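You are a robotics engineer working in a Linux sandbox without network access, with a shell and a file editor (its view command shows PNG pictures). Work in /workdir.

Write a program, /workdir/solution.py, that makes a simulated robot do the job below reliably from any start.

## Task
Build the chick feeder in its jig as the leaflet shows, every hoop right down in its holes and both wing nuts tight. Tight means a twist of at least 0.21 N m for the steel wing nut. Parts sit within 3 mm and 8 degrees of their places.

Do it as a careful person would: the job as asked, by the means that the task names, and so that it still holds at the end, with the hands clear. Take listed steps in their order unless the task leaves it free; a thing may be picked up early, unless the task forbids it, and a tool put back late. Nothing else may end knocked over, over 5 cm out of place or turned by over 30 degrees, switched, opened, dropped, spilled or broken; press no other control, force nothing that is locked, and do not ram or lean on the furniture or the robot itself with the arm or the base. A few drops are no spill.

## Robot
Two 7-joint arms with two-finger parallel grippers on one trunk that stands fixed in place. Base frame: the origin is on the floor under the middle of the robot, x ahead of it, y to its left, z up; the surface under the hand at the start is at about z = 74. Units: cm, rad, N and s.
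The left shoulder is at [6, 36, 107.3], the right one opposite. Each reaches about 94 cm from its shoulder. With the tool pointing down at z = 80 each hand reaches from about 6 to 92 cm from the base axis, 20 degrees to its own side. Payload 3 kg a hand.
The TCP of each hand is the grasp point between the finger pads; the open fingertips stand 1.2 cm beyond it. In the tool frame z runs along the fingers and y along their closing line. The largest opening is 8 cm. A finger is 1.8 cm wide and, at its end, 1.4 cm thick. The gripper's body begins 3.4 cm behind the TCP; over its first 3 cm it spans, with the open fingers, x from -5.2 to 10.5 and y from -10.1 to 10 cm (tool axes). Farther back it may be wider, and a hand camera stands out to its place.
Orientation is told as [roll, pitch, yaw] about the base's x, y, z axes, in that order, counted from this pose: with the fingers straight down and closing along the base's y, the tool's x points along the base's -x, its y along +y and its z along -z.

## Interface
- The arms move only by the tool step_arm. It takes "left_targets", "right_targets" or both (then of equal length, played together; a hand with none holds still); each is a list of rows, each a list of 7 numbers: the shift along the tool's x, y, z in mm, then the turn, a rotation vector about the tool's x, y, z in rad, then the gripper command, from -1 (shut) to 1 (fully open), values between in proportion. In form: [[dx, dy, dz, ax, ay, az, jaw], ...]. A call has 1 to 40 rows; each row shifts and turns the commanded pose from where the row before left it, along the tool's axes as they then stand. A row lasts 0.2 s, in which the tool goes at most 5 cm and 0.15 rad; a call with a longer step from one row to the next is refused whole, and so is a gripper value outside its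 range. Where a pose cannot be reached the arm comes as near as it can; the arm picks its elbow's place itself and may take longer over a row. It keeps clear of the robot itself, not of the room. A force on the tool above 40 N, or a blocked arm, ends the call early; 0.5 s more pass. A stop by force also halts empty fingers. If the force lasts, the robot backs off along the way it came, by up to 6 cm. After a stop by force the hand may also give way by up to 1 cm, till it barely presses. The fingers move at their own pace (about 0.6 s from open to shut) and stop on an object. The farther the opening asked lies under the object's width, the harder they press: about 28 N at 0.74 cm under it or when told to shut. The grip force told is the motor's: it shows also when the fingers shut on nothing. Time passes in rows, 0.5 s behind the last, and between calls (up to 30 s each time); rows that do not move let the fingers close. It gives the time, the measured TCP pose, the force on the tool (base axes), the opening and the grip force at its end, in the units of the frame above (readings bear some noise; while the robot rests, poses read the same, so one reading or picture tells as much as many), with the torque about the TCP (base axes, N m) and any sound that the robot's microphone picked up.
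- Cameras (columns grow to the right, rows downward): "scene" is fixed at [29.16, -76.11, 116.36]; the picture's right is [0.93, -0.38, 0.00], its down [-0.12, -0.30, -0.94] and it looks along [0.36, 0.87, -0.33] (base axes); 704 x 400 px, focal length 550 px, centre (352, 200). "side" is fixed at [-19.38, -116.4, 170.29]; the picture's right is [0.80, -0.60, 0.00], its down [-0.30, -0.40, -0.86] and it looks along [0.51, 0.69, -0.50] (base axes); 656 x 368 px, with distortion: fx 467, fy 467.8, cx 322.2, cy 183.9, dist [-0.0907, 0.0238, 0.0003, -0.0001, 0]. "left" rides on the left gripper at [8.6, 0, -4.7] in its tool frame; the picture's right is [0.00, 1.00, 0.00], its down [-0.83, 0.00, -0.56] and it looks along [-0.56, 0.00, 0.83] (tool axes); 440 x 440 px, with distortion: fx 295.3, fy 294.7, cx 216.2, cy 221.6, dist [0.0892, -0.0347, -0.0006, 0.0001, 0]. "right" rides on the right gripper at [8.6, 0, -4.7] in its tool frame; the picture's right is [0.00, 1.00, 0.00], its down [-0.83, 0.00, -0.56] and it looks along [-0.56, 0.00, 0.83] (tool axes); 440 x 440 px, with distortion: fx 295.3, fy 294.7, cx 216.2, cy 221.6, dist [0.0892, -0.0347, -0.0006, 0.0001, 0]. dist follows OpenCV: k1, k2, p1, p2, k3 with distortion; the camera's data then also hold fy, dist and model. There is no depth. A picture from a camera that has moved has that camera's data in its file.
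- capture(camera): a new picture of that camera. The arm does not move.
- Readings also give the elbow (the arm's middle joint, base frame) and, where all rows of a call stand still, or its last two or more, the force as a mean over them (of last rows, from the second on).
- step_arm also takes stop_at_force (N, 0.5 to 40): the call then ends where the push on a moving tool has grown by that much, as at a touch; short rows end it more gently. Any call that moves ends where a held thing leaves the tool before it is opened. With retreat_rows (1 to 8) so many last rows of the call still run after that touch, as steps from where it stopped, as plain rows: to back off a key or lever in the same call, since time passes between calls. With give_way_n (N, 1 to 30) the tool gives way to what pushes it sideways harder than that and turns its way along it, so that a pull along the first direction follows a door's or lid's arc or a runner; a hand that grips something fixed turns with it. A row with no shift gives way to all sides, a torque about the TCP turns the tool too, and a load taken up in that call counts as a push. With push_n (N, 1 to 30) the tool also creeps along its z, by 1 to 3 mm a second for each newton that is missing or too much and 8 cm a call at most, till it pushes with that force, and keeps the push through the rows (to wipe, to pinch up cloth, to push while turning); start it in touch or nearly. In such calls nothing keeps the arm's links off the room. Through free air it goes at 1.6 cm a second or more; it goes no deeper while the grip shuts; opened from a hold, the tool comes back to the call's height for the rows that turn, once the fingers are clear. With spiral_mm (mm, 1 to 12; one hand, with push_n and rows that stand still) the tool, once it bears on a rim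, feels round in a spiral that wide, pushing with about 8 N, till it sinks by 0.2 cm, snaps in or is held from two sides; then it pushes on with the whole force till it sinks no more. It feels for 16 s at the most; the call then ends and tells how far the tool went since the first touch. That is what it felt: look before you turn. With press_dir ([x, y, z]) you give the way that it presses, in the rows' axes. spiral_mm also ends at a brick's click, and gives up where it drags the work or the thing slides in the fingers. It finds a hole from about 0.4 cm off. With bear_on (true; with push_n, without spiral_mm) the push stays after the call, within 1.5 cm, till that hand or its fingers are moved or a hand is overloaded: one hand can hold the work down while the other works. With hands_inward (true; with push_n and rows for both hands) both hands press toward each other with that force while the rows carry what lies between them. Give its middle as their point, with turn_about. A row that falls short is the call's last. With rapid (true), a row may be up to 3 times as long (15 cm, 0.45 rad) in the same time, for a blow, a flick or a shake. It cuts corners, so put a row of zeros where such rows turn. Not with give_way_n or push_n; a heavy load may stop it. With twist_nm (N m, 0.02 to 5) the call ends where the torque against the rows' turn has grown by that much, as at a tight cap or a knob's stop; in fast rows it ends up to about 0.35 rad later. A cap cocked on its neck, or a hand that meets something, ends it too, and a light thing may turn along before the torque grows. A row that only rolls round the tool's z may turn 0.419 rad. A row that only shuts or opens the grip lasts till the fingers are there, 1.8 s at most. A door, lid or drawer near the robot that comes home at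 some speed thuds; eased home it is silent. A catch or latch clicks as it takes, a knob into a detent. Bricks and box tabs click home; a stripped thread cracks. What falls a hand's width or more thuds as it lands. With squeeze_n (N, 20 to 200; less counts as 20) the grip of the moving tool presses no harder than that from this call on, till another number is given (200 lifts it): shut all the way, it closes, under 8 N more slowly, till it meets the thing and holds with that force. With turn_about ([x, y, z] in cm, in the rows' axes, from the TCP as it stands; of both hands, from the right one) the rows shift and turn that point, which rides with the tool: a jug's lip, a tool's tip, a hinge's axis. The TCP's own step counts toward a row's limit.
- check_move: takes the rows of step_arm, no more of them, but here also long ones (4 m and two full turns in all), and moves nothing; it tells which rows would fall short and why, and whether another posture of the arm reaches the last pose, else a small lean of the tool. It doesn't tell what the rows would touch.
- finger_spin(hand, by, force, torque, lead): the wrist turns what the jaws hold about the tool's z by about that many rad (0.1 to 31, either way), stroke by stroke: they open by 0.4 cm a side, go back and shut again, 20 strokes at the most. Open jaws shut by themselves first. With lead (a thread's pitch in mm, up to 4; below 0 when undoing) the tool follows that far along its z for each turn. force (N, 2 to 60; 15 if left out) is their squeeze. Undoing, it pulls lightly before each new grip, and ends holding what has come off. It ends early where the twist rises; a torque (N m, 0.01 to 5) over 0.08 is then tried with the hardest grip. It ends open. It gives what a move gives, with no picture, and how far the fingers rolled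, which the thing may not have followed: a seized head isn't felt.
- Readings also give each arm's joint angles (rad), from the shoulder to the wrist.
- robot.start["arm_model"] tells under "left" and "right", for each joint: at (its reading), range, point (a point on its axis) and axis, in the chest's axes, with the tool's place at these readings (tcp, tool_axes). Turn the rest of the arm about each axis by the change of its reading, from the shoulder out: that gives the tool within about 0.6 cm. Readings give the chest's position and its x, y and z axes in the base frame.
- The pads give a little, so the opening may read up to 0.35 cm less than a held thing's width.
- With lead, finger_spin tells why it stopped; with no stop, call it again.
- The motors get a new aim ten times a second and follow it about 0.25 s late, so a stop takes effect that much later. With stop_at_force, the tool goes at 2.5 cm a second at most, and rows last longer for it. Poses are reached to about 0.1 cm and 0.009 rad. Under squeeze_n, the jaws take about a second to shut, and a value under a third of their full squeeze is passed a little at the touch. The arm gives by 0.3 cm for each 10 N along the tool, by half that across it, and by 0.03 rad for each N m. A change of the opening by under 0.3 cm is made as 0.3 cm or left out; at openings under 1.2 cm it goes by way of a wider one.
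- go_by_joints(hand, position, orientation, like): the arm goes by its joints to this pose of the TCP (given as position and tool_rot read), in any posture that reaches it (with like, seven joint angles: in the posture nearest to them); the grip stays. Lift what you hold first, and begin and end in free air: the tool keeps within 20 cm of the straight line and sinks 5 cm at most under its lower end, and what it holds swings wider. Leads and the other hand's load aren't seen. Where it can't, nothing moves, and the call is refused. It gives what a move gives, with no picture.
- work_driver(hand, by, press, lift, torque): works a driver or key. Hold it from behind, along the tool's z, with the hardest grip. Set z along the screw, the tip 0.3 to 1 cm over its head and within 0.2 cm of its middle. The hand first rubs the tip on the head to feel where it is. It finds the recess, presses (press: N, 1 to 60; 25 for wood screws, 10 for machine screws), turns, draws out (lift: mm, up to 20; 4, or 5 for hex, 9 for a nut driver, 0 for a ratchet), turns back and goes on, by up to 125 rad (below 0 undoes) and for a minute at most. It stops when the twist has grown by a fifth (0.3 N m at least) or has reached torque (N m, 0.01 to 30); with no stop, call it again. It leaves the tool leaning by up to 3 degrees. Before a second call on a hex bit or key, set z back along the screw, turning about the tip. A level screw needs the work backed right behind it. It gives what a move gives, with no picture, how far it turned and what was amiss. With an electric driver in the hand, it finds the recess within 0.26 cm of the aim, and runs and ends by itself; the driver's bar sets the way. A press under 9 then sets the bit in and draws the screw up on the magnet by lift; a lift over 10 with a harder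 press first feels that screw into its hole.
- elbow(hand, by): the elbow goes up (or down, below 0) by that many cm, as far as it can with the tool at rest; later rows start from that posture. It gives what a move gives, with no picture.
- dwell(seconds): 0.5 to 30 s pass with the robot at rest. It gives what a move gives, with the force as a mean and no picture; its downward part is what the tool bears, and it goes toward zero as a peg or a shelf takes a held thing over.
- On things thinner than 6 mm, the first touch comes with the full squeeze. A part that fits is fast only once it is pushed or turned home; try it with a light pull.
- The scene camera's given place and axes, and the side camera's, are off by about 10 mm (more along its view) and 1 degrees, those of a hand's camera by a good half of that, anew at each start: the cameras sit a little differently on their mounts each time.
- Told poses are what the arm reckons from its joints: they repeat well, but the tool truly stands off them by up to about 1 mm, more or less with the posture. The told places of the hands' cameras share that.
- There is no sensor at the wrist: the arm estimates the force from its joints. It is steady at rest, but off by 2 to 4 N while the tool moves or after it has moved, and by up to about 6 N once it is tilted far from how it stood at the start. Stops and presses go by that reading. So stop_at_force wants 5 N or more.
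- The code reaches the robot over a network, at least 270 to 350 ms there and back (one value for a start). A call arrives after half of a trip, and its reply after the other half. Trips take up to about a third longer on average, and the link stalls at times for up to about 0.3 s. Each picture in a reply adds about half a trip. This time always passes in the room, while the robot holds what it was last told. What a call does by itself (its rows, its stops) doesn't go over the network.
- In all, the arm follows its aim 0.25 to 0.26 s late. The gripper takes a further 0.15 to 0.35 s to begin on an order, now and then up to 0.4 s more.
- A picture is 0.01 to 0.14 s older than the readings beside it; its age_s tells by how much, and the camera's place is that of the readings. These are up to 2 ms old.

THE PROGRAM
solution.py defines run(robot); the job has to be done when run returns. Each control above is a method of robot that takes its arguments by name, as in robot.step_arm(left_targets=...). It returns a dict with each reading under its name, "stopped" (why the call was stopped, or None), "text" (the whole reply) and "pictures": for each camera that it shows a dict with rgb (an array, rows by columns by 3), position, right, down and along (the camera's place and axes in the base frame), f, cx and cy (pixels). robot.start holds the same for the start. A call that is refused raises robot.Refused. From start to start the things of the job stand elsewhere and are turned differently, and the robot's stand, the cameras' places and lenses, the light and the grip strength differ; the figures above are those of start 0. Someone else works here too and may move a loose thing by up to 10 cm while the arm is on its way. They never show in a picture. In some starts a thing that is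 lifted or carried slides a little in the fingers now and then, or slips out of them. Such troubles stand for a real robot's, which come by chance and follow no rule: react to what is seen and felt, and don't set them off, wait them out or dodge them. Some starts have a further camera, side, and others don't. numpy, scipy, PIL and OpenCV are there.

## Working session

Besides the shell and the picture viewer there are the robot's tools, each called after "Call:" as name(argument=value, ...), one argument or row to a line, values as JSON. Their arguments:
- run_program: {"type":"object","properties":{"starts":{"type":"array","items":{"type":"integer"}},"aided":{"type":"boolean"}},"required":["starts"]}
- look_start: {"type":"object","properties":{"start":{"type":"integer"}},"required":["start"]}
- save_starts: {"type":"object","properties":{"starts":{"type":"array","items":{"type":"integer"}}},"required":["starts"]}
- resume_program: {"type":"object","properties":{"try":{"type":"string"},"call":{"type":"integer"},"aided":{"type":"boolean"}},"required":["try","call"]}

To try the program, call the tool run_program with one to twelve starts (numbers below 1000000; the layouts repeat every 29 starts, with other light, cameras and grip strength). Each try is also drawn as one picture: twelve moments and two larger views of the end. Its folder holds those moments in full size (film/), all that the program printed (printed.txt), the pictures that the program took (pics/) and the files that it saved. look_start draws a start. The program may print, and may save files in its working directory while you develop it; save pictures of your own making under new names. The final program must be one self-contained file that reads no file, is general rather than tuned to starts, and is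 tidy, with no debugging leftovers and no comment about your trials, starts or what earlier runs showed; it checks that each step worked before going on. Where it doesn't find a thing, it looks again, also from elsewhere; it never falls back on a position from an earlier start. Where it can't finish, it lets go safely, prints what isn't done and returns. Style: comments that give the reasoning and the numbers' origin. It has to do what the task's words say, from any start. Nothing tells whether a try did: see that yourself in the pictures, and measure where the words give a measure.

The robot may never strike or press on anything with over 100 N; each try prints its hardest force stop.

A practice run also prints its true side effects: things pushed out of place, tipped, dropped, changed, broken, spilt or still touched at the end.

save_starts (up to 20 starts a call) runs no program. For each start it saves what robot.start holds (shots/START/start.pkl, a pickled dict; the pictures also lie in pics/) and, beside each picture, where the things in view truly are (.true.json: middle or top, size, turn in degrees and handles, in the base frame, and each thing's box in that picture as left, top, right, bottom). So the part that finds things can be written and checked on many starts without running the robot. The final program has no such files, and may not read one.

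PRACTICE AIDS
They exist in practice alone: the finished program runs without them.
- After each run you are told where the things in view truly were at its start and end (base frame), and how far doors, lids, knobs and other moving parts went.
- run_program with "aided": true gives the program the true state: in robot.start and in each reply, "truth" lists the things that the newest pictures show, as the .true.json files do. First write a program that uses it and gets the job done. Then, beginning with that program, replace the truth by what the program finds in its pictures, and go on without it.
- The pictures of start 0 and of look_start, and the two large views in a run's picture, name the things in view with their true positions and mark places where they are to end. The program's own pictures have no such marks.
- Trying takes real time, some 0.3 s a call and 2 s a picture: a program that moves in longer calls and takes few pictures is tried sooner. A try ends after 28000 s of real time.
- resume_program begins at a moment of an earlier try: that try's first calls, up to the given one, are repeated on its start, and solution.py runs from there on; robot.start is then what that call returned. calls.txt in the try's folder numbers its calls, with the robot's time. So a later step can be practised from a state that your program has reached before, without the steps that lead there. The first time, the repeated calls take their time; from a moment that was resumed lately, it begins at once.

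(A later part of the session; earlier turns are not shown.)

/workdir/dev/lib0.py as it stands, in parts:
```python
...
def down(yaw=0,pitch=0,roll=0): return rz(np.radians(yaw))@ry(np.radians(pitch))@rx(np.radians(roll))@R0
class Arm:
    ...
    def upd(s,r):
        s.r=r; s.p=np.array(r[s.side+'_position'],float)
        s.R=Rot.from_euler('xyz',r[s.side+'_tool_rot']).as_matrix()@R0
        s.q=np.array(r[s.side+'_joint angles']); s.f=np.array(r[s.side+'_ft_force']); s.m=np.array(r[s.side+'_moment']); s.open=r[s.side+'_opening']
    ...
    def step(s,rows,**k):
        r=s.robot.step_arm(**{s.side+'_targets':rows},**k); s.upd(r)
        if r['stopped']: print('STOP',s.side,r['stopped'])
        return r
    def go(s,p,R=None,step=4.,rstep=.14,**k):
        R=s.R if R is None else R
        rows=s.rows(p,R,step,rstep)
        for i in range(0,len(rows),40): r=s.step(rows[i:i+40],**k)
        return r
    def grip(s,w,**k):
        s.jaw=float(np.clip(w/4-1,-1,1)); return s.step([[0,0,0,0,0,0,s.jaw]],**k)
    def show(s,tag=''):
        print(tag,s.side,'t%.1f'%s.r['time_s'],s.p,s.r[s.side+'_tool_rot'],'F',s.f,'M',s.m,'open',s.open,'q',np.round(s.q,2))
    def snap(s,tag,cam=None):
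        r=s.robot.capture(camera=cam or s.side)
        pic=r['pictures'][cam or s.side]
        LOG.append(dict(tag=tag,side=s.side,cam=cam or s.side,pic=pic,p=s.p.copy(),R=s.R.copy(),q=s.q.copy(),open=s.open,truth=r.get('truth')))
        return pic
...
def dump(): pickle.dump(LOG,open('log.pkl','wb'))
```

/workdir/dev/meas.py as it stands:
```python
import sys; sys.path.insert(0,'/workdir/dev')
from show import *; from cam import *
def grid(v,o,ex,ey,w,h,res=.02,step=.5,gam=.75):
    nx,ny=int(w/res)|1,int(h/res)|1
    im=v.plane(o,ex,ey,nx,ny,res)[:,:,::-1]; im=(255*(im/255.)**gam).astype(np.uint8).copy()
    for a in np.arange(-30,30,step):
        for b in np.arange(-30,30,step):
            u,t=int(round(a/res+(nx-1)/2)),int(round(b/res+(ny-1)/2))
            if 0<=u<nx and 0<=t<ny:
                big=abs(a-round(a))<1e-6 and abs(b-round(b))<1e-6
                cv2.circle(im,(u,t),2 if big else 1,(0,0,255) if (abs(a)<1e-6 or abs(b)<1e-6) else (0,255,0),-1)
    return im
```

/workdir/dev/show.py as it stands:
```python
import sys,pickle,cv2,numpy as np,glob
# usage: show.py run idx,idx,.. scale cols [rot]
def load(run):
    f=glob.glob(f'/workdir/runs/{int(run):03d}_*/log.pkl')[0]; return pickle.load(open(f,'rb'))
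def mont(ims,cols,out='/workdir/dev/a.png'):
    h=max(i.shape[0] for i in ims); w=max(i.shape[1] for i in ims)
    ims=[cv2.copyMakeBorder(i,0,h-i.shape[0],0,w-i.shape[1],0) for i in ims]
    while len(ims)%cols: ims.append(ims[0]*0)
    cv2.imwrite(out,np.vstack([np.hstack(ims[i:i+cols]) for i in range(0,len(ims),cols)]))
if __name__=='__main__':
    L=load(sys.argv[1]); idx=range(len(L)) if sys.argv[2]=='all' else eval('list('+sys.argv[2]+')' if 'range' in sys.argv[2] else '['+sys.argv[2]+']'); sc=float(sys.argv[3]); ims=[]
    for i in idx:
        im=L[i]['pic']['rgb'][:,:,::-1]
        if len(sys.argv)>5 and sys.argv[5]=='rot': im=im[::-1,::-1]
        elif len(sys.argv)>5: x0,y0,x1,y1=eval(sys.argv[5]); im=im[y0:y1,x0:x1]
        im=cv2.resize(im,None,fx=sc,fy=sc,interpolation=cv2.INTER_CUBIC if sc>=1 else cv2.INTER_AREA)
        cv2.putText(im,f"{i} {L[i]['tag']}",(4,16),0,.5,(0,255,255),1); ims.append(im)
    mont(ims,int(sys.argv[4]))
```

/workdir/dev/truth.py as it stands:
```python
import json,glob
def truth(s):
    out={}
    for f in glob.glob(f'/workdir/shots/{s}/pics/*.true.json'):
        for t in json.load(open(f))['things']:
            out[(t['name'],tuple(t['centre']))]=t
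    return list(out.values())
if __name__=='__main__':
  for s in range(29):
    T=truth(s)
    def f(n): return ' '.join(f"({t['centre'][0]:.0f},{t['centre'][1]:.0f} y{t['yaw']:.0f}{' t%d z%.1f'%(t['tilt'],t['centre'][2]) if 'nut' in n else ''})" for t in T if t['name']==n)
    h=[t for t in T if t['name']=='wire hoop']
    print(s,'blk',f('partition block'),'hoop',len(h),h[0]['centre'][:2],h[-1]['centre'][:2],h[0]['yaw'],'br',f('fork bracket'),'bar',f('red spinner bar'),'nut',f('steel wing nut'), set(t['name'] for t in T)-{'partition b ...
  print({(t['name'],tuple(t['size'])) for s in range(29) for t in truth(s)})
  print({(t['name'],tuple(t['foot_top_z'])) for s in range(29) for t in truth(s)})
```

View /workdir/dev/a.png

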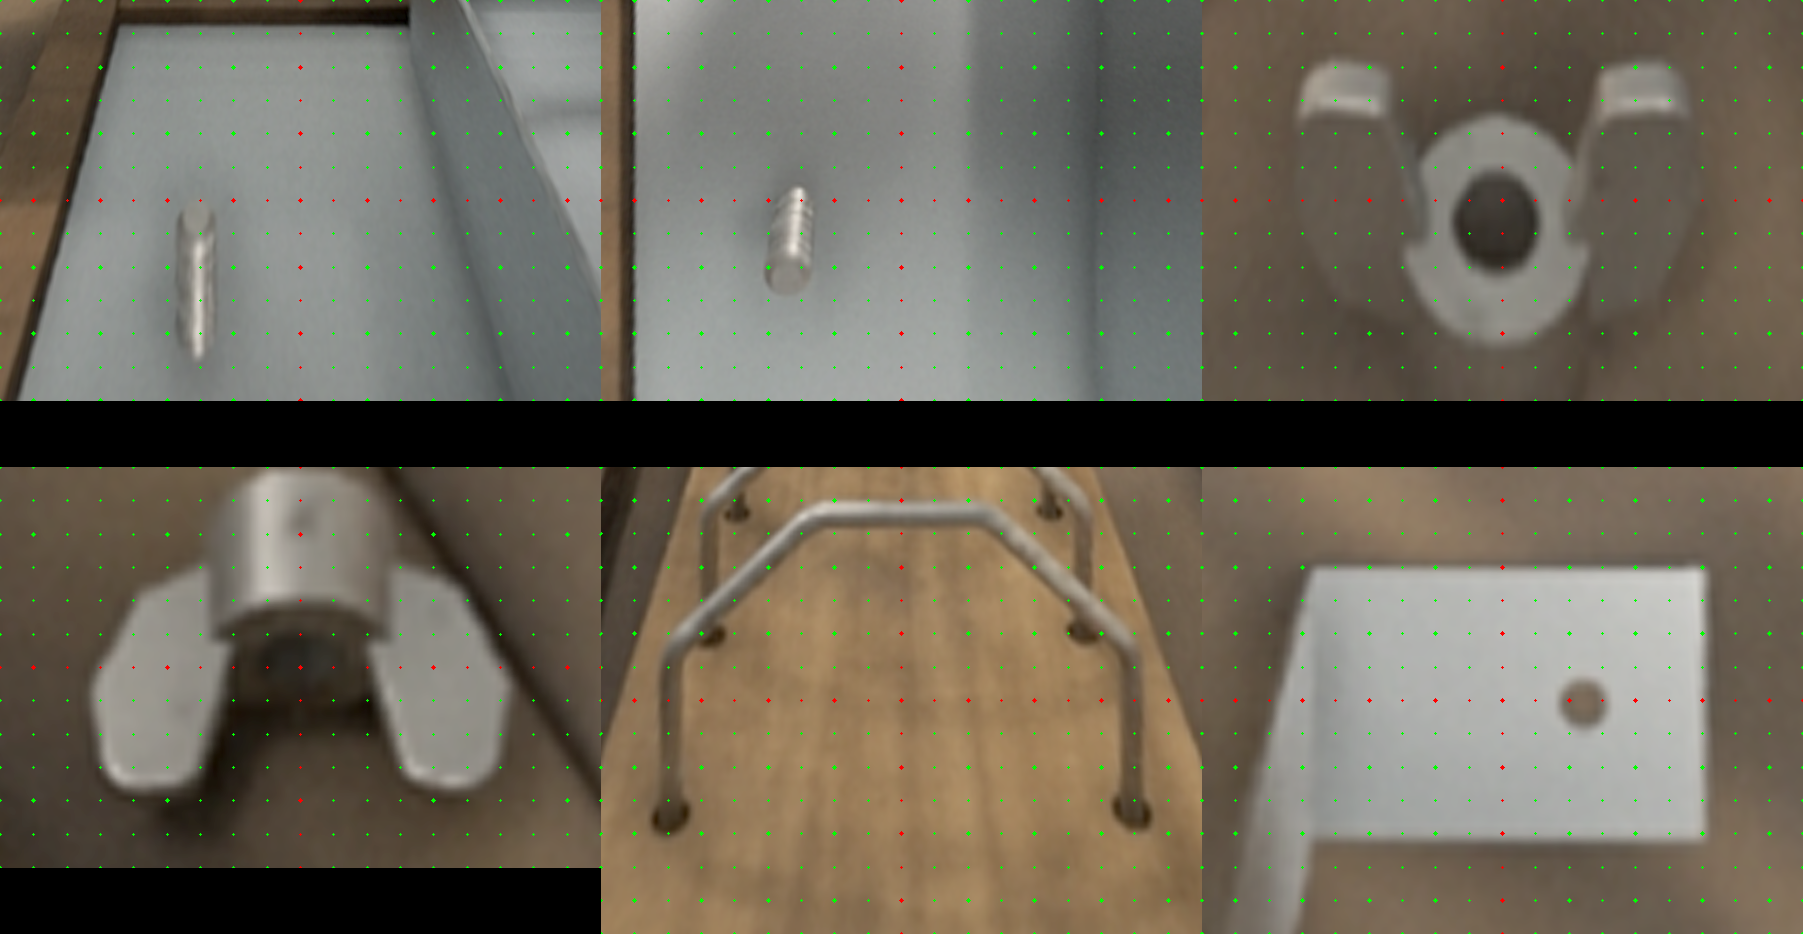

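```bash
cd /workdir
cat > dev/e3.py <<'E'
def run(robot):
    L,A=Arm(robot,'left'),Arm(robot,'right')
    L.go([40,50,105])
    A.go([60,-20,95],down()); A.show('goal 60,-20,95')
    z=[0,0,0,0,0,0,1]
    for i in range(2): A.step([z]); A.show('zero')
    for i in range(6): A.step([[0,.5,0,0,0,0,1]]); A.show('y+.05')
    for i in range(6): A.step([[0,-.5,0,0,0,0,1]]); A.show('y-.05')
    for i in range(4): A.step([[.5,0,0,0,0,0,1]]); A.show('x-.05')
    for i in range(4): A.step([[0,0,.5,0,0,0,1]]); A.show('z-.05')
    for i in range(4): A.step([[0,0,0,0,0,.004,1]]); A.show('rz')
    for i in range(4): A.step([[0,0,0,0.004,0,0,1]]); A.show('rx')
    # dither
    for k in range(3):
        A.step([[0,20,0,0,0,0,1]]*2+[[0,-20,0,0,0,0,1]]*2); A.show('back and forth')
    r=robot.dwell(seconds=2); A.upd(r); A.show('dwell')
    print(robot.check_move(right_targets=[[-250,200,100,0,0,0,1]]))
    for w in (4,2,1,0.6,0): A.grip(w); A.show('grip %s'%w); A.snap('g')
    A.go([48,-30,90]); A.go([52,-30,78],down(90)); A.show()
    r=A.go([52,-30,74.5],stop_at_force=5); A.show('touch'); print(r['text'][:400])
    A.step([[0,0,0,0,0,0,-1]]*3); A.show('zero')
    A.step([[0,0,-5,0,0,0,-1]]); A.show('up .5')
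    r=A.go(A.p-[0,0,1],stop_at_force=5,step=.05); A.show('slow touch')
    A.step([[0,0,-5,0,0,0,-1]]); A.show('up .5')
    r=A.step([[0,0,0,0,0,0,-1]]*5,push_n=5); A.show('push 5'); print(r['text'][:400])
    A.step([[0,0,-5,0,0,0,-1]]); A.show('up .5')
    dump()
E
cat dev/lib0.py dev/e3.py > solution.py
```

```text
(no output)
```

Call:
run_program(
  starts=[2],
)

```text
start 2: the program ran to its end; ended at 73 s after 56 calls; force stops 1, the hardest at 40 N; side effects: none; picture: runs/006_start2/film.png
truly, at the start (base frame, cm): trough partition middle [58.3, 29.9, 77.2], turned -89.0 degrees; trough partition middle [58.3, 25.9, 77.2], turned -89.0 degrees; wire hoop middle [73.5, 24.0, 77.5], turned -95.0 degrees; wire hoop middle [73.3, 20.7, 77.5], turned -95.0 degrees; wire hoop middle [73.0, 17.5, 77.5], turned -95.0 degrees; wire hoop middle [72.7, 14.3, 77.5], turned -95.0 degrees; wire hoop middle [72.5, 11.1, 77.5], turned -95.0 degrees; wire hoop middle [72.2, 8.1, 77.5], turned -95.0 degrees; wire hoop middle [72.0, 4.8, 77.5], turned -95.0 degrees; wire hoop middle [71.7, 1.7, 77.5], turned -95.0 degrees; fork bracket middle [38.2, -25.6, 80.2], turned 153.0 degrees; fork bracket middle [44.3, -12.5, 80.2], turned 135.0 degrees; red spinner bar middle [77.6, -15.9, 74.8], turned 89.0 degrees; steel wing nut middle [68.3, -7.5, 74.7], turned -33.0 degrees; steel wing nut middle [71.9, -15.5, 75.0], turned -129.0 degrees; feeder trough middle [59.0, -2.0, 77.3], turned -90.0 degrees
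truly, at the end (base frame, cm): trough partition middle [58.3, 29.9, 77.2], turned -89.0 degrees; trough partition middle [58.3, 25.9, 77.2], turned -89.0 degrees; wire hoop middle [73.5, 24.0, 77.5], turned -95.0 degrees; wire hoop middle [73.3, 20.7, 77.5], turned -95.0 degrees; wire hoop middle [73.0, 17.5, 77.5], turned -95.0 degrees; wire hoop middle [72.7, 14.3, 77.5], turned -95.0 degrees; wire hoop middle [72.5, 11.1, 77.5], turned -95.0 degrees; wire hoop middle [72.2, 8.1, 77.5], turned -95.0 degrees; wire hoop middle [72.0, 4.8, 77.5], turned -95.0 degrees; wire hoop middle [71.7, 1.7, 77.5], turned -95.0 degrees; fork bracket middle [38.2, -25.6, 80.2], turned 153.0 degrees; fork bracket middle [44.3, -12.5, 80.2], turned 135.0 degrees; red spinner bar middle [77.6, -15.9, 74.8], turned 89.0 degrees; steel wing nut middle [68.3, -7.5, 74.7], turned -33.0 degrees; steel wing nut middle [71.9, -15.5, 75.0], turned -129.0 degrees; feeder trough middle [59.0, -2.0, 77.3], turned -90.0 degrees
0.016] F [ 1.7  1.  -0.3] M [0.03 0.36 0.  ] open 0.0 q [ 0.23  0.2   0.07  2.15 -0.04  0.8   0.34]
 right t59.9 [ 52.11 -30.    78.03] [0.001, 0.004, 1.574] F [2.1 1.4 0.2] M [-0.09  0.42  0.13] open 0.0 q [-0.04  0.39  0.13  2.48 -0.2   0.28 -1.3 ]
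STOP right stopped in row 1 (right hand): the force on the tool passed its limit at 40 N (the readings are from after the stop); the commanded pose is now the measured one
touch right t62.1 [ 51.95 -30.01  75.27] [0.002, 0.004, 1.571] F [0.7 1.1 0.2] M [-0.05  0.34  0.12] open 0.98 q [-0.01  0.47  0.1   2.46 -0.23  0.22 -1.27]
time_s: 62.1
left_position: [40.02, 49.99, 105.05]
left_tool_rot: [0.0, 0.0, 0.0]
left_ft_force: [3.1, 1.1, 0.5]
left_moment: [-0.14, 0.27, -0.1]
left_opening: 8.0
left_grasp_force: 0.0
left_joint angles: [-0.173, -0.55, -0.208, 2.655, -0.126, 1.031, -0.286]
left_elbow: [-3.81, 35.99, 138.52]
right_position: [51.95, -30.01, 75.27]
right_tool_rot: [0.002, 0.004, 1.571]
right_ft_force: [0.7, 1.1, 0.
zero right t63.7 [ 51.97 -30.    75.26] [0.0, 0.004, 1.571] F [ 1.7  1.3 -0.8] M [-0.13  0.27  0.12] open 0.0 q [-0.01  0.47  0.1   2.46 -0.23  0.22 -1.27]
up .5 right t64.8 [ 51.97 -29.97  75.79] [0.0, 0.002, 1.571] F [ 0.9  1.1 -0.1] M [-0.17  0.08 -0.03] open 0.0 q [-0.02  0.45  0.11  2.47 -0.22  0.23 -1.27]
STOP right stopped in row 15 (right hand): the force on the tool changed by as much as was asked; the commanded pose now lies on the row's line, as far along as the tool got
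slow touch right t68.6 [ 51.98 -30.    75.27] [0.0, 0.002, 1.569] F [1.5 1.  0.8] M [0.   0.25 0.14] open 0.0 q [-0.01  0.47  0.1   2.46 -0.23  0.22 -1.27]
up .5 right t69.7 [ 51.92 -29.98  75.71] [0.0, 0.002, 1.571] F [ 1.6  0.6 -0.6] M [-0.07  0.41 -0.1 ] open 0.0 q [-0.02  0.46  0.11  2.47 -0.22  0.22 -1.27]
push 5 right t71.7 [ 51.96 -30.04  75.24] [-0.002, 0.002, 1.571] F [-0.2  0.3  5.2] M [-0.04  0.33  0.15] open 0.0 q [-0.02  0.47  0.1   2.46 -0.23  0.22 -1.27]
time_s: 71.7
left_position: [39.99, 49.99, 105.05]
left_tool_rot: [0.0, 0.0, 0.0]
left_ft_force: [4.0, 1.1, -0.1]
left_mean force: [3.96, 1.08, -0.1]
left_moment: [-0.16, 0.34, -0.11]
left_opening: 8.0
left_grasp_force: 0.0
left_joint angles: [-0.173, -0.55, -0.208, 2.655, -0.126, 1.031, -0.286]
left_elbow: [-3.81, 35.99, 138.52]
right_position: [51.96, -30.04, 75.24]
right_tool_rot: [-0.002, 0.00
up .5 right t72.7 [ 51.97 -30.01  75.54] [0.0, 0.002, 1.569] F [ 1.5  0.8 -0.4] M [-0.2   0.23 -0.05] open 0.0 q [-0.02  0.46  0.11  2.47 -0.23  0.22 -1.27]
```

```bash
cd /workdir && cut -c1-125 runs/006*/printed.txt | head -38
```

```text
goal 60,-20,95 right t3.5 [ 59.96 -20.04  94.99] [0.0, 0.0, 0.002] F [2.4 2.8 0. ] M [-0.41  0.47  0.12] open 8.0 q [ 0.22  0
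zero right t4.6 [ 59.97 -20.03  94.98] [0.0, -0.002, 0.002] F [ 2.6  2.7 -0.6] M [-0.34  0.39  0.16] open 8.0 q [ 0.22  0.2  
zero right t5.7 [ 59.97 -20.03  94.97] [0.0, -0.002, 0.002] F [ 2.7  2.6 -0.6] M [-0.32  0.41  0.12] open 8.0 q [ 0.22  0.2  
y+.05 right t6.7 [ 59.97 -19.89  95.01] [0.0, -0.002, 0.002] F [ 2.3  2.2 -0.9] M [-0.24  0.34  0.05] open 8.0 q [ 0.22  0.2 
y+.05 right t7.8 [ 59.97 -19.9   94.99] [0.0, -0.002, 0.002] F [ 2.3  2.1 -1. ] M [-0.24  0.34  0.03] open 8.0 q [ 0.22  0.2 
y+.05 right t8.8 [ 60.   -19.82  95.03] [0.0, -0.002, 0.002] F [ 2.2  2.  -1.1] M [-0.29  0.37 -0.01] open 8.0 q [ 0.22  0.2 
y+.05 right t9.9 [ 60.   -19.82  95.01] [0.0, -0.002, 0.002] F [ 2.2  2.1 -1.1] M [-0.3   0.41  0.01] open 8.0 q [ 0.22  0.2 
y+.05 right t11.0 [ 60.02 -19.74  95.03] [0.0, -0.002, 0.002] F [ 2.2  2.  -1. ] M [-0.32  0.45 -0.15] open 8.0 q [ 0.22  0.2
y+.05 right t12.0 [ 60.02 -19.74  95.02] [0.0, -0.002, 0.002] F [ 2.2  2.  -1. ] M [-0.32  0.46 -0.12] open 8.0 q [ 0.22  0.2
y-.05 right t13.1 [ 60.02 -19.74  95.02] [0.0, -0.002, 0.002] F [ 2.3  2.  -1. ] M [-0.34  0.46 -0.15] open 8.0 q [ 0.22  0.2
y-.05 right t14.2 [ 60.01 -19.84  95.  ] [0.0, -0.002, 0.002] F [ 2.2  2.  -0.8] M [-0.18  0.48 -0.04] open 8.0 q [ 0.22  0.2
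y-.05 right t15.4 [ 60.01 -19.83  95.01] [0.0, -0.002, 0.002] F [ 2.2  2.  -0.9] M [-0.16  0.49 -0.02] open 8.0 q [ 0.22  0.2
y-.05 right t16.5 [ 59.98 -19.94  94.99] [0.0, -0.002, 0.002] F [ 2.5  2.  -0.7] M [-0.16  0.44 -0.05] open 8.0 q [ 0.22  0.2
y-.05 right t17.6 [ 59.98 -19.94  95.  ] [0.0, -0.002, 0.002] F [ 2.5  2.1 -0.8] M [-0.15  0.44 -0.02] open 8.0 q [ 0.22  0.2
y-.05 right t18.6 [ 59.95 -20.03  95.02] [0.0, 0.0, 0.002] F [ 2.5  1.9 -1.2] M [-0.22  0.42  0.05] open 8.0 q [ 0.22  0.2   
x-.05 right t19.7 [ 59.96 -20.03  95.03] [0.0, -0.002, 0.002] F [ 2.5  1.8 -1.3] M [-0.22  0.42  0.08] open 8.0 q [ 0.22  0.2
x-.05 right t20.8 [ 59.85 -20.    95.01] [0.0, -0.002, 0.002] F [ 2.4  1.3 -1. ] M [-0.13  0.33  0.11] open 8.0 q [ 0.22  0.1
x-.05 right t21.9 [ 59.86 -20.01  95.02] [0.0, -0.002, 0.002] F [ 2.4  1.3 -1.1] M [-0.14  0.34  0.11] open 8.0 q [ 0.22  0.1
x-.05 right t22.9 [ 59.77 -19.95  94.99] [0.0, -0.002, 0.002] F [ 2.6  1.2 -1.1] M [-0.06  0.44  0.1 ] open 8.0 q [ 0.22  0.1
z-.05 right t24.0 [ 59.77 -19.95  94.99] [0.0, -0.002, 0.002] F [ 2.6  1.2 -1. ] M [-0.07  0.43  0.13] open 8.0 q [ 0.22  0.1
z-.05 right t25.1 [ 59.75 -19.97  94.91] [0.0, -0.002, 0.002] F [ 2.4  1.4 -1. ] M [-0.08  0.35  0.13] open 8.0 q [ 0.22  0.1
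z-.05 right t26.2 [ 59.75 -19.97  94.91] [0.0, -0.002, 0.002] F [ 2.4  1.4 -0.9] M [-0.06  0.36  0.14] open 8.0 q [ 0.22  0.1
z-.05 right t27.3 [ 59.77 -19.97  94.79] [0.0, -0.002, 0.002] F [ 2.4  1.6 -0.9] M [-0.07  0.4   0.14] open 8.0 q [ 0.22  0.2
rz right t28.3 [ 59.76 -19.97  94.79] [0.0, -0.002, -0.009] F [ 2.4  1.4 -0.9] M [-0.17  0.41  0.16] open 8.0 q [ 0.22  0.2  
rz right t29.5 [ 59.76 -19.97  94.79] [0.0, -0.002, -0.007] F [ 2.3  1.5 -0.9] M [-0.15  0.41  0.17] open 8.0 q [ 0.22  0.2  
rz right t30.6 [ 59.76 -19.97  94.79] [0.0, -0.002, -0.018] F [ 2.4  1.6 -1.1] M [-0.18  0.33  0.03] open 8.0 q [ 0.22  0.2  
rz right t31.7 [ 59.76 -19.97  94.79] [0.0, -0.002, -0.016] F [ 2.4  1.6 -1.1] M [-0.16  0.33  0.02] open 8.0 q [ 0.22  0.2  
rx right t32.7 [ 59.76 -19.97  94.79] [0.0, -0.002, -0.016] F [ 2.4  1.5 -1.1] M [-0.15  0.35  0.01] open 8.0 q [ 0.22  0.2  
rx right t33.8 [ 59.76 -19.96  94.79] [-0.009, 0.0, -0.016] F [ 2.   1.4 -0.9] M [-0.2   0.46  0.1 ] open 8.0 q [ 0.23  0.2  
rx right t34.8 [ 59.76 -19.96  94.79] [-0.009, 0.0, -0.016] F [ 2.   1.4 -1. ] M [-0.2   0.47  0.1 ] open 8.0 q [ 0.23  0.2  
rx right t35.9 [ 59.77 -19.96  94.8 ] [-0.018, 0.002, -0.016] F [ 2.4  1.6 -0.9] M [-0.22  0.29  0.11] open 8.0 q [ 0.23  0.2
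back and forth right t37.5 [ 59.74 -19.94  94.8 ] [-0.016, 0.002, -0.016] F [2.2 2.5 0.5] M [-0.29  0.4  -0.1 ] open 8.0 q [ 
back and forth right t39.2 [ 59.75 -20.    94.75] [-0.016, 0.002, -0.016] F [2.9 1.8 0.8] M [-0.42  0.5   0.16] open 8.0 q [ 
back and forth right t40.9 [ 59.76 -19.92  94.76] [-0.016, 0.002, -0.016] F [ 1.6  1.3 -0.1] M [-0.04  0.41 -0.01] open 8.0 q
dwell right t43.8 [ 59.78 -19.94  94.77] [-0.018, 0.002, -0.016] F [1.7 0.8 0. ] M [-0.06  0.44  0.  ] open 8.0 q [ 0.23  0.2
{'stopped': None, 'text': 'right hand would fall short: row 1 (row 1: the arm is stretched; short by 6.6 cm and 0.0 rad; no c
grip 4 right t45.7 [ 59.75 -20.03  94.78] [-0.018, 0.002, -0.016] F [ 1.8  1.  -0.2] M [ 0.02  0.38 -0.02] open 4.0 q [ 0.23 
grip 2 right t47.8 [ 59.75 -20.03  94.78] [-0.018, 0.002, -0.016] F [ 1.8  1.  -0.2] M [ 0.03  0.38 -0.01] open 2.0 q [ 0.23 
```

```bash
cd /workdir
cat > dev/lib0.py <<'E'
import numpy as np, cv2, pickle, time
from scipy.spatial.transform import Rotation as Rot
np.set_printoptions(suppress=True,precision=3,linewidth=200)
R0=np.diag([-1.,1.,-1.])
def rz(a): return Rot.from_rotvec([0,0,np.radians(a)]).as_matrix()
def ry(a): return Rot.from_rotvec([0,np.radians(a),0]).as_matrix()
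def rx(a): return Rot.from_rotvec([np.radians(a),0,0]).as_matrix()
def down(yaw=0,pitch=0,roll=0): return rz(yaw)@ry(pitch)@rx(roll)@R0
class Arm:
    def __init__(s,robot,side):
        s.robot=robot; s.side=side; s.upd(robot.start); s.jaw=1.0 if s.open>7.5 else s.open/4-1; s.sync()
    def sync(s): s.cp=s.p.copy(); s.cR=s.R.copy()
    def upd(s,r):
        s.r=r; s.p=np.array(r[s.side+'_position'],float)
        s.R=Rot.from_euler('xyz',r[s.side+'_tool_rot']).as_matrix()@R0
        s.q=np.array(r[s.side+'_joint angles']); s.f=np.array(r[s.side+'_ft_force']); s.m=np.array(r[s.side+'_moment']); s.open=r[s.side+'_opening']
    def line(s,p,R,step=4.,rstep=.14,p0=None,Ra=None):
        p0=s.cp if p0 is None else p0; Ra=s.cR if Ra is None else Ra
        d=np.array(p,float)-p0; w=Rot.from_matrix(Ra.T@R).as_rotvec()
        n=max(1,int(np.ceil(max(np.linalg.norm(d)/step,np.linalg.norm(w)/rstep)-1e-6)))
        return [(p0+d*i/n,Ra@Rot.from_rotvec(w*i/n).as_matrix()) for i in range(1,n+1)]
    def play(s,poses,**k):
        for i in range(0,len(poses),40):
            rows=[]; p,R=s.cp,s.cR
            for pose in poses[i:i+40]:
                p1,R1=pose[:2]
                if len(pose)>2: s.jaw=float(np.clip(pose[2]/4-1,-1,1))
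                rows.append([float(v) for v in (*(R.T@(p1-p)*10),*Rot.from_matrix(R.T@R1).as_rotvec(),s.jaw)]); p,R=p1,R1
            r=s.robot.step_arm(**{s.side+'_targets':rows},**k); s.upd(r); s.cp,s.cR=np.array(p),R
            if r['stopped']: print('STOP',s.side,r['stopped'][:130]); s.sync(); break
            if 'push_n' in k:
                z=s.cR[:,2] if 'press_dir' not in k else s.cR@np.array(k['press_dir']); s.cp=s.cp+z*(z@(s.p-s.cp))
                if 'spiral_mm' in k: s.cp=s.p.copy()
            if 'give_way_n' in k: s.sync()
        return r
    def go(s,p,R=None,step=4.,rstep=.14,**k):
        return s.play(s.line(p,s.cR if R is None else R,step,rstep),**k)
    def fine(s,p,R=None,tol=.04):
        R=s.cR if R is None else R; p=np.array(p,float); up=np.array([0,0,.4])
        for i in range(3):
            s.play(s.line(p+up,R)+[(p+up,R),(p+up/2,R),(p,R)])
            if np.linalg.norm(s.p-p)<tol*1.5 and np.linalg.norm(Rot.from_matrix(s.R.T@R).as_rotvec())<.006: break
            s.sync()
    def grip(s,w,**k):
        return s.play([(s.cp,s.cR,w)],**k)
    def show(s,tag=''):
        print(tag,s.side[0],'t%.0f'%s.r['time_s'],s.p,np.round(np.degrees(s.r[s.side+'_tool_rot']),1),'F',s.f,'M',s.m,'op',s.open,s.r[s.side+'_grasp_force'])
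    def snap(s,tag,cam=None,name=None):
        r=s.robot.capture(camera=cam or s.side)
        pic=r['pictures'][cam or s.side]
        LOG.append(dict(tag=tag,side=s.side,cam=cam or s.side,pic=pic,p=s.p.copy(),R=s.R.copy(),q=s.q.copy(),open=s.open,truth=r.get('truth')))
        if name: print('   truth',[(t['centre'],t['yaw'],t['tilt']) for t in r['truth'] if name in t['name'] and np.linalg.norm(np.array(t['centre'])-s.p)<12])
        return pic
    def view(s,target,dist,yaw=0,pitch=0,roll=0):
        R=down(yaw,pitch,roll)
        a=R@np.array([-.5635,0,.8261]); c=np.array(target,float)-a*dist
        return s.go(c-R@np.array([8.6,0,-4.7]),R)
    def extra(s):
        print('   ',[l for l in s.r['text'].split('\n') if not l.startswith(('left_','right_','chest','time_s')) and 'joints allow' not in l])
LOG=[]
def dump(): pickle.dump(LOG,open('log.pkl','wb'))
E
cat > dev/e4.py <<'E'
def run(robot):
    L,A=Arm(robot,'left'),Arm(robot,'right')
    L.go([40,50,105])
    n=np.array([71.93,-15.38,0]); st=np.array([59.01,-18.44,0]); Z=np.array([0,0,1.])
    R=down(51)
    A.go(n+Z*90,R); A.grip(3); A.fine(n+Z*77.5); A.go(n+Z*76.35,step=.4); A.snap('pre',name='nut')
    A.grip(0); A.show('gripped'); A.snap('grip',name='nut')
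    A.go(n+Z*86); A.snap('lift',name='nut'); A.go(st+Z*86,down(90))
    A.fine(st+Z*80.0); A.show('over'); A.snap('over',name='nut')
    A.go(st+Z*78.5,step=.05,stop_at_force=5); A.show('touch'); A.extra(); A.snap('touch',name='nut')
    yaw=90
    for k in range(6):
        poses=[(A.cp,down(yaw-a)) for a in range(10,91,10)]; yaw-=90
        A.play(poses,push_n=4); A.show('turned'); A.extra(); A.snap('turn',name='nut')
        if k%2:
            A.grip(4.2); A.snap('open',name='nut'); A.play([(A.cp,down(yaw+a)) for a in range(20,181,20)]); yaw+=180
            A.grip(0); A.show('regrip')
    A.grip(4.2); A.snap('open',name='nut'); A.snap('sc','scene')
    dump()
E
cat dev/lib0.py dev/e4.py > solution.py
```

```text
(no output)
```

Call:
run_program(
  starts=[2],
  aided=true,
)

```text
start 2: the program ran to its end; ended at 73 s after 44 calls; force stops 1, the hardest at 40 N; side effects: none; picture: runs/007_start2/film.png
truly, at the start (base frame, cm): trough partition middle [58.3, 29.9, 77.2], turned -89.0 degrees; trough partition middle [58.3, 25.9, 77.2], turned -89.0 degrees; wire hoop middle [73.5, 24.0, 77.5], turned -95.0 degrees; wire hoop middle [73.3, 20.7, 77.5], turned -95.0 degrees; wire hoop middle [73.0, 17.5, 77.5], turned -95.0 degrees; wire hoop middle [72.7, 14.3, 77.5], turned -95.0 degrees; wire hoop middle [72.5, 11.1, 77.5], turned -95.0 degrees; wire hoop middle [72.2, 8.1, 77.5], turned -95.0 degrees; wire hoop middle [72.0, 4.8, 77.5], turned -95.0 degrees; wire hoop middle [71.7, 1.7, 77.5], turned -95.0 degrees; fork bracket middle [38.2, -25.6, 80.2], turned 153.0 degrees; fork bracket middle [44.3, -12.5, 80.2], turned 135.0 degrees; red spinner bar middle [77.6, -15.9, 74.8], turned 89.0 degrees; steel wing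 nut middle [68.3, -7.5, 74.7], turned -33.0 degrees; steel wing nut middle [71.9, -15.5, 75.0], turned -129.0 degrees; feeder trough middle [59.0, -2.0, 77.3], turned -90.0 degrees
truly, at the end (base frame, cm): trough partition middle [58.3, 29.9, 77.2], turned -89.0 degrees; trough partition middle [58.3, 25.9, 77.2], turned -89.0 degrees; wire hoop middle [73.5, 24.0, 77.5], turned -95.0 degrees; wire hoop middle [73.3, 20.7, 77.5], turned -95.0 degrees; wire hoop middle [73.0, 17.5, 77.5], turned -95.0 degrees; wire hoop middle [72.7, 14.3, 77.5], turned -95.0 degrees; wire hoop middle [72.5, 11.1, 77.5], turned -95.0 degrees; wire hoop middle [72.2, 8.1, 77.5], turned -95.0 degrees; wire hoop middle [72.0, 4.8, 77.5], turned -95.0 degrees; wire hoop middle [71.7, 1.7, 77.5], turned -95.0 degrees; fork bracket middle [38.2, -25.6, 80.2], turned 153.0 degrees; fork bracket middle [44.3, -12.5, 80.2], turned 135.0 degrees; red spinner bar middle [77.6, -15.9, 74.8], turned 89.0 degrees; steel wing nut middle [68.3, -7.5, 74.7], turned -33.0 degrees; steel wing nut middle [69.0, -11.2, 75.0], turned -124.0 degrees; feeder trough middle [59.0, -1.9, 77.3], turned -90.0 degrees
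   truth [([68.3, -7.5, 74.7], -33.0, 90), ([69.0, -11.2, 75.0], -124.0, 0)]
gripped r t12 [ 71.92 -15.41  76.31] [ 0.   0.2 51.1] F [1.5 1.5 0.2] M [-0.17  0.18 -0.03] op 0.0 18.2
   truth [([68.3, -7.5, 74.7], -33.0, 90), ([69.0, -11.2, 75.0], -124.0, 0)]
   truth []
over r t22 [ 59.08 -18.47  80.03] [-0.2  0.3 89.9] F [ 0.5  1.5 -0.2] M [-0.16  0.29  0.09] op 0.0 18.3
   truth []
touch r t29 [ 59.03 -18.43  78.45] [-0.2  0.3 89.9] F [0.4 1.7 1.2] M [-0.26  0.13  0.12] op 0.0 18.2
    []
   truth []
turned r t33 [ 59.11 -18.48  78.44] [ 0.3 -0.2 -0.5] F [2.2 0.7 3.5] M [-0.09  0.41  0.09] op 0.0 17.4
    []
   truth []
turned r t36 [ 59.08 -18.48  78.44] [  0.1   0.1 -90.5] F [2.6 1.1 2.8] M [-0.33  0.25  0.02] op 0.0 18.4
    []
   truth []
   truth []
regrip r t44 [ 59.03 -18.41  78.44] [-0.2 -0.2 90.1] F [ 1.6 -0.1 -0.1] M [-0.08  0.34  0.14] op 0.0 18.0
turned r t46 [ 59.01 -18.46  78.46] [ 0.1 -0.2 -0.6] F [1.3 0.1 5.4] M [-0.08  0.34  0.15] op 0.0 17.8
    []
   truth []
turned r t49 [ 59.03 -18.45  78.46] [ -0.2   0.2 -90.3] F [2.6 1.5 2.9] M [-0.08  0.51  0.05] op 0.0 18.0
    []
   truth []
STOP right stopped in row 1 (right hand): the force on the tool passed its limit at 40 N (the readings are from after the stop); the commande
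   truth []
regrip r t57 [ 59.01 -18.45  78.46] [-0.1 -0.2 90. ] F [ 3.7  0.6 -1. ] M [0.01 0.65 0.08] op 0.0 17.1
turned r t59 [ 59.   -18.49  78.43] [ 0.   0.1 -0.3] F [ 3.3 -0.5  1.4] M [-0.04  0.23  0.12] op 0.0 17.2
    ['stops so far: 1, the hardest at 40 N']
   truth []
turned r t63 [ 59.01 -18.5   78.43] [  0.    0.  -90.4] F [ 1.  -0.1  3.7] M [-0.19  0.36  0.07] op 0.0 16.9
    ['stops so far: 1, the hardest at 40 N']
   truth []
   truth []
regrip r t70 [ 59.03 -18.45  78.26] [ 0.   0.  90.1] F [ 0.7  1.7 -1.9] M [-0.24  0.26  0.02] op 0.5 22.4
   truth []
```

```bash
cd /workdir && cut -c1-220 runs/007*/printed.txt; python3 dev/show.py 7 0,1,2,3,4,5,7,10,13,14 1.5 5 110,230,330,400
```

```text
   truth [([68.3, -7.5, 74.7], -33.0, 90), ([69.0, -11.2, 75.0], -124.0, 0)]
gripped r t12 [ 71.92 -15.41  76.31] [ 0.   0.2 51.1] F [1.5 1.5 0.2] M [-0.17  0.18 -0.03] op 0.0 18.2
   truth [([68.3, -7.5, 74.7], -33.0, 90), ([69.0, -11.2, 75.0], -124.0, 0)]
   truth []
over r t22 [ 59.08 -18.47  80.03] [-0.2  0.3 89.9] F [ 0.5  1.5 -0.2] M [-0.16  0.29  0.09] op 0.0 18.3
   truth []
touch r t29 [ 59.03 -18.43  78.45] [-0.2  0.3 89.9] F [0.4 1.7 1.2] M [-0.26  0.13  0.12] op 0.0 18.2
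    []
   truth []
turned r t33 [ 59.11 -18.48  78.44] [ 0.3 -0.2 -0.5] F [2.2 0.7 3.5] M [-0.09  0.41  0.09] op 0.0 17.4
    []
   truth []
turned r t36 [ 59.08 -18.48  78.44] [  0.1   0.1 -90.5] F [2.6 1.1 2.8] M [-0.33  0.25  0.02] op 0.0 18.4
    []
   truth []
   truth []
regrip r t44 [ 59.03 -18.41  78.44] [-0.2 -0.2 90.1] F [ 1.6 -0.1 -0.1] M [-0.08  0.34  0.14] op 0.0 18.0
turned r t46 [ 59.01 -18.46  78.46] [ 0.1 -0.2 -0.6] F [1.3 0.1 5.4] M [-0.08  0.34  0.15] op 0.0 17.8
    []
   truth []
turned r t49 [ 59.03 -18.45  78.46] [ -0.2   0.2 -90.3] F [2.6 1.5 2.9] M [-0.08  0.51  0.05] op 0.0 18.0
    []
   truth []
STOP right stopped in row 1 (right hand): the force on the tool passed its limit at 40 N (the readings are from after the stop); the commande
   truth []
regrip r t57 [ 59.01 -18.45  78.46] [-0.1 -0.2 90. ] F [ 3.7  0.6 -1. ] M [0.01 0.65 0.08] op 0.0 17.1
turned r t59 [ 59.   -18.49  78.43] [ 0.   0.1 -0.3] F [ 3.3 -0.5  1.4] M [-0.04  0.23  0.12] op 0.0 17.2
    ['stops so far: 1, the hardest at 40 N']
   truth []
turned r t63 [ 59.01 -18.5   78.43] [  0.    0.  -90.4] F [ 1.  -0.1  3.7] M [-0.19  0.36  0.07] op 0.0 16.9
    ['stops so far: 1, the hardest at 40 N']
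   truth []
   truth []
regrip r t70 [ 59.03 -18.45  78.26] [ 0.   0.  90.1] F [ 0.7  1.7 -1.9] M [-0.24  0.26  0.02] op 0.5 22.4
   truth []
```

View /workdir/dev/a.png

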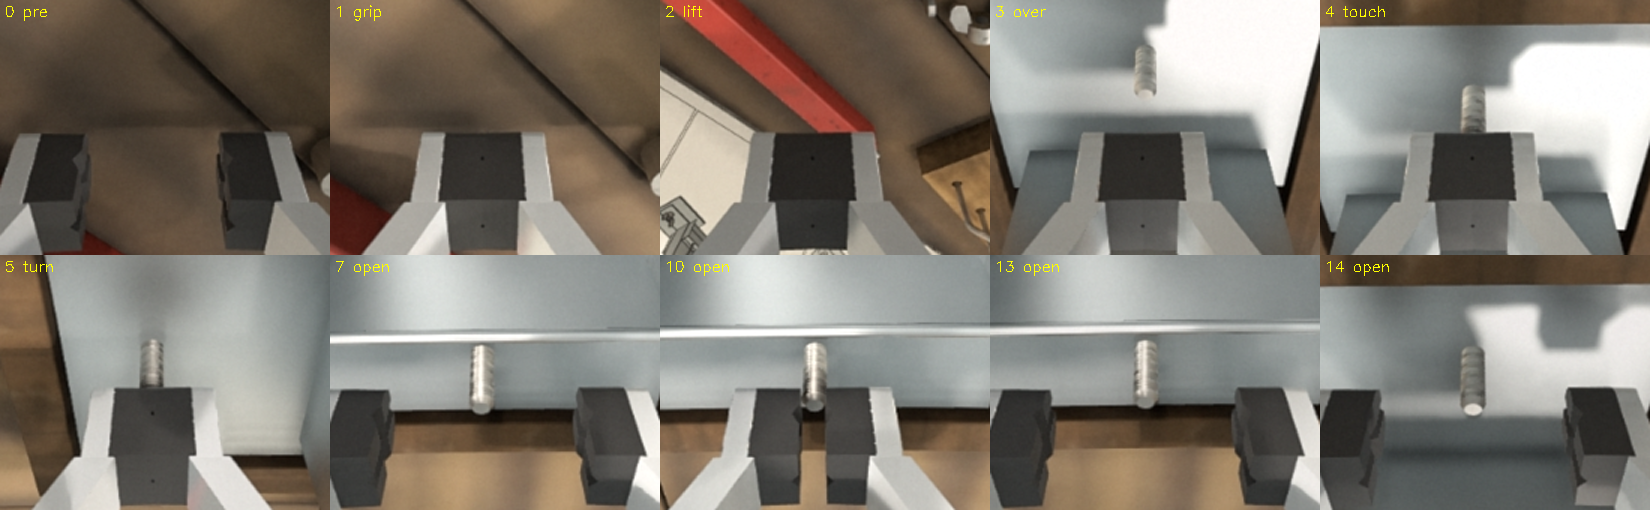

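```bash
cd /workdir && cat > dev/e4.py <<'E'
def find(A,name,near):
    r=A.robot.capture(camera=A.side); T=[t for t in r['truth'] if name in t['name']]
    return min(T,key=lambda t:np.linalg.norm(np.array(t['centre'])-near)+(20 if t['tilt']>45 else 0))
def run(robot):
    L,A=Arm(robot,'left'),Arm(robot,'right')
    L.go([40,50,105])
    n=np.array([71.93,-15.38,0]); st=np.array([59.01,-18.44,0]); Z=np.array([0,0,1.])
    R=down(51)
    A.go(n+Z*90,R); A.grip(3); A.fine(n+Z*77.5); A.go(n+Z*76.35,step=.4)
    t=find(A,'nut',n+Z*75); print(t); A.go(n+Z*84); n=np.array(t['centre'])*[1,1,0]+[0,.08,0]; R=down(t['yaw']+180)
    A.go(n+Z*84,R); A.fine(n+Z*77.5); A.go(n+Z*76.35,step=.4); A.snap('pre',name='nut')
    A.grip(0); A.show('gripped'); A.snap('grip',name='nut')
    if A.open<.1: dump(); return
    A.go(n+Z*86); A.snap('lift',name='nut'); A.go(st+Z*86,down(90))
    A.fine(st+Z*80.0); A.show('over'); A.snap('over',name='nut')
    A.go(st+Z*78.5,step=.05,stop_at_force=5); A.show('touch'); A.extra(); A.snap('touch',name='nut')
    yaw=90
    for k in range(6):
        poses=[(A.cp,down(yaw-a)) for a in range(10,91,10)]; yaw-=90
        A.play(poses,push_n=4); A.show('turned'); A.snap('turn',name='nut')
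        if k%2:
            A.grip(4.2); A.snap('open',name='nut'); A.play([(A.cp,down(yaw+a)) for a in range(20,181,20)]); yaw+=180
            A.grip(0); A.show('regrip')
    A.grip(4.2); A.snap('open',name='nut')
    dump()
E
cat dev/lib0.py dev/e4.py > solution.py
```

```text
(no output)
```

Call:
run_program(
  starts=[2],
  aided=true,
)

```text
start 2: the program ran to its end; ended at 82 s after 49 calls; force stops 0; side effects: none; picture: runs/008_start2/film.png
truly, at the start (base frame, cm): trough partition middle [58.3, 29.9, 77.2], turned -89.0 degrees; trough partition middle [58.3, 25.9, 77.2], turned -89.0 degrees; wire hoop middle [73.5, 24.0, 77.5], turned -95.0 degrees; wire hoop middle [73.3, 20.7, 77.5], turned -95.0 degrees; wire hoop middle [73.0, 17.5, 77.5], turned -95.0 degrees; wire hoop middle [72.7, 14.3, 77.5], turned -95.0 degrees; wire hoop middle [72.5, 11.1, 77.5], turned -95.0 degrees; wire hoop middle [72.2, 8.1, 77.5], turned -95.0 degrees; wire hoop middle [72.0, 4.8, 77.5], turned -95.0 degrees; wire hoop middle [71.7, 1.7, 77.5], turned -95.0 degrees; fork bracket middle [38.2, -25.6, 80.2], turned 153.0 degrees; fork bracket middle [44.3, -12.5, 80.2], turned 135.0 degrees; red spinner bar middle [77.6, -15.9, 74.8], turned 89.0 degrees; steel wing nut middle [68.3, -7.5, 74.7], turned -33.0 degrees; steel wing nut middle [71.9, -15.5, 75.0], turned -129.0 degrees; feeder trough middle [59.0, -2.0, 77.3], turned -90.0 degrees
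truly, at the end (base frame, cm): trough partition middle [58.3, 29.9, 77.2], turned -89.0 degrees; trough partition middle [58.3, 25.9, 77.2], turned -89.0 degrees; wire hoop middle [73.5, 24.0, 77.5], turned -95.0 degrees; wire hoop middle [73.3, 20.7, 77.5], turned -95.0 degrees; wire hoop middle [73.0, 17.5, 77.5], turned -95.0 degrees; wire hoop middle [72.7, 14.3, 77.5], turned -95.0 degrees; wire hoop middle [72.5, 11.1, 77.5], turned -95.0 degrees; wire hoop middle [72.2, 8.1, 77.5], turned -95.0 degrees; wire hoop middle [72.0, 4.8, 77.5], turned -95.0 degrees; wire hoop middle [71.7, 1.7, 77.5], turned -95.0 degrees; fork bracket middle [38.2, -25.6, 80.2], turned 153.0 degrees; fork bracket middle [44.3, -12.5, 80.2], turned 135.0 degrees; red spinner bar middle [77.6, -15.9, 74.8], turned 89.0 degrees; steel wing nut middle [68.3, -7.5, 74.7], turned -33.0 degrees; steel wing nut middle [59.0, -18.5, 77.1], turned 112.0 degrees; feeder trough middle [59.0, -1.9, 77.3], turned -90.0 degrees
{'name': 'steel wing nut', 'centre': [71.9, -15.5, 75.0], 'size': [3.1, 1.4, 2.0], 'yaw': -129.0, 'tilt': 0, 'foot_top_z': [74.0, 76.0]}
   truth [([68.3, -7.5, 74.7], -33.0, 90), ([71.9, -15.5, 75.0], -129.0, 0)]
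gripped r t22 [ 71.88 -15.41  76.36] [ 0.1 -0.1 51.2] F [1.4 1.9 0.6] M [-0.19  0.17  0.07] op 0.29 23.0
   truth [([68.3, -7.5, 74.7], -33.0, 90), ([71.9, -15.4, 75.0], -129.0, 1)]
   truth [([71.9, -15.4, 84.6], -129.0, 1)]
over r t30 [ 59.02 -18.48  80.  ] [-0.1  0.2 90.2] F [ 1.9  2.  -0.3] M [-0.25  0.29  0.37] op 0.29 22.7
   truth [([59.0, -18.5, 78.6], -90.0, 0)]
touch r t38 [ 59.   -18.45  78.64] [-0.1  0.1 90.2] F [0.2 2.1 2.8] M [-0.39  0.25  0.08] op 0.29 23.2
    []
   truth [([59.0, -18.5, 77.3], -90.0, 0)]
turned r t41 [ 58.99 -18.45  78.61] [-0.1 -0.1  0.2] F [0.6 0.6 3.1] M [0.13 0.36 0.04] op 0.29 22.3
   truth [([59.0, -18.5, 77.2], -180.0, 0)]
turned r t44 [ 59.   -18.44  78.61] [  0.1   0.1 -89.7] F [1.1 0.8 4.7] M [-0.18  0.27  0.21] op 0.29 23.4
   truth [([59.0, -18.5, 77.2], 90.0, 0)]
   truth [([59.0, -18.5, 77.2], 90.0, 0)]
regrip r t52 [ 58.95 -18.42  78.47] [-0.2 -0.1 90.4] F [2.  0.1 1. ] M [-0.3   0.38  0.04] op 0.29 23.6
turned r t54 [ 58.99 -18.45  78.47] [ 0.1 -0.1  0.2] F [0.7 0.4 3.4] M [-0.22  0.43  0.06] op 0.29 22.5
   truth [([59.0, -18.5, 77.2], 0.0, 0)]
turned r t58 [ 58.99 -18.48  78.45] [  0.   -0.1 -90.1] F [-0.9 -0.4  4.6] M [-0.18  0.28  0.21] op 0.29 22.2
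   truth [([59.0, -18.5, 77.2], -90.0, 0)]
   truth [([59.0, -18.5, 77.2], -90.0, 0)]
regrip r t66 [ 58.96 -18.47  78.26] [ 0.  -0.2 90.2] F [1.1 0.8 0.9] M [-0.1   0.29  0.14] op 1.28 23.2
turned r t68 [ 59.06 -18.46  78.13] [ 0.3  0.1 -0.2] F [-0.3 -0.4  4.6] M [-0.2   0.47  0.09] op 1.22 22.5
   truth [([59.1, -18.5, 77.1], -158.0, 0)]
turned r t72 [ 59.07 -18.42  78.1 ] [  0.    0.3 -90.1] F [ 2.4 -1.   3.6] M [-0.25  0.28  0.19] op 1.22 23.1
   truth [([59.0, -18.5, 77.1], 113.0, 0)]
   truth [([59.0, -18.5, 77.1], 113.0, 0)]
regrip r t79 [ 58.99 -18.46  77.91] [-0.1  0.  90.3] F [1.6 1.4 0.2] M [-0.01  0.27  0.  ] op 1.22 22.9
   truth [([59.0, -18.5, 77.1], 112.0, 0)]
```

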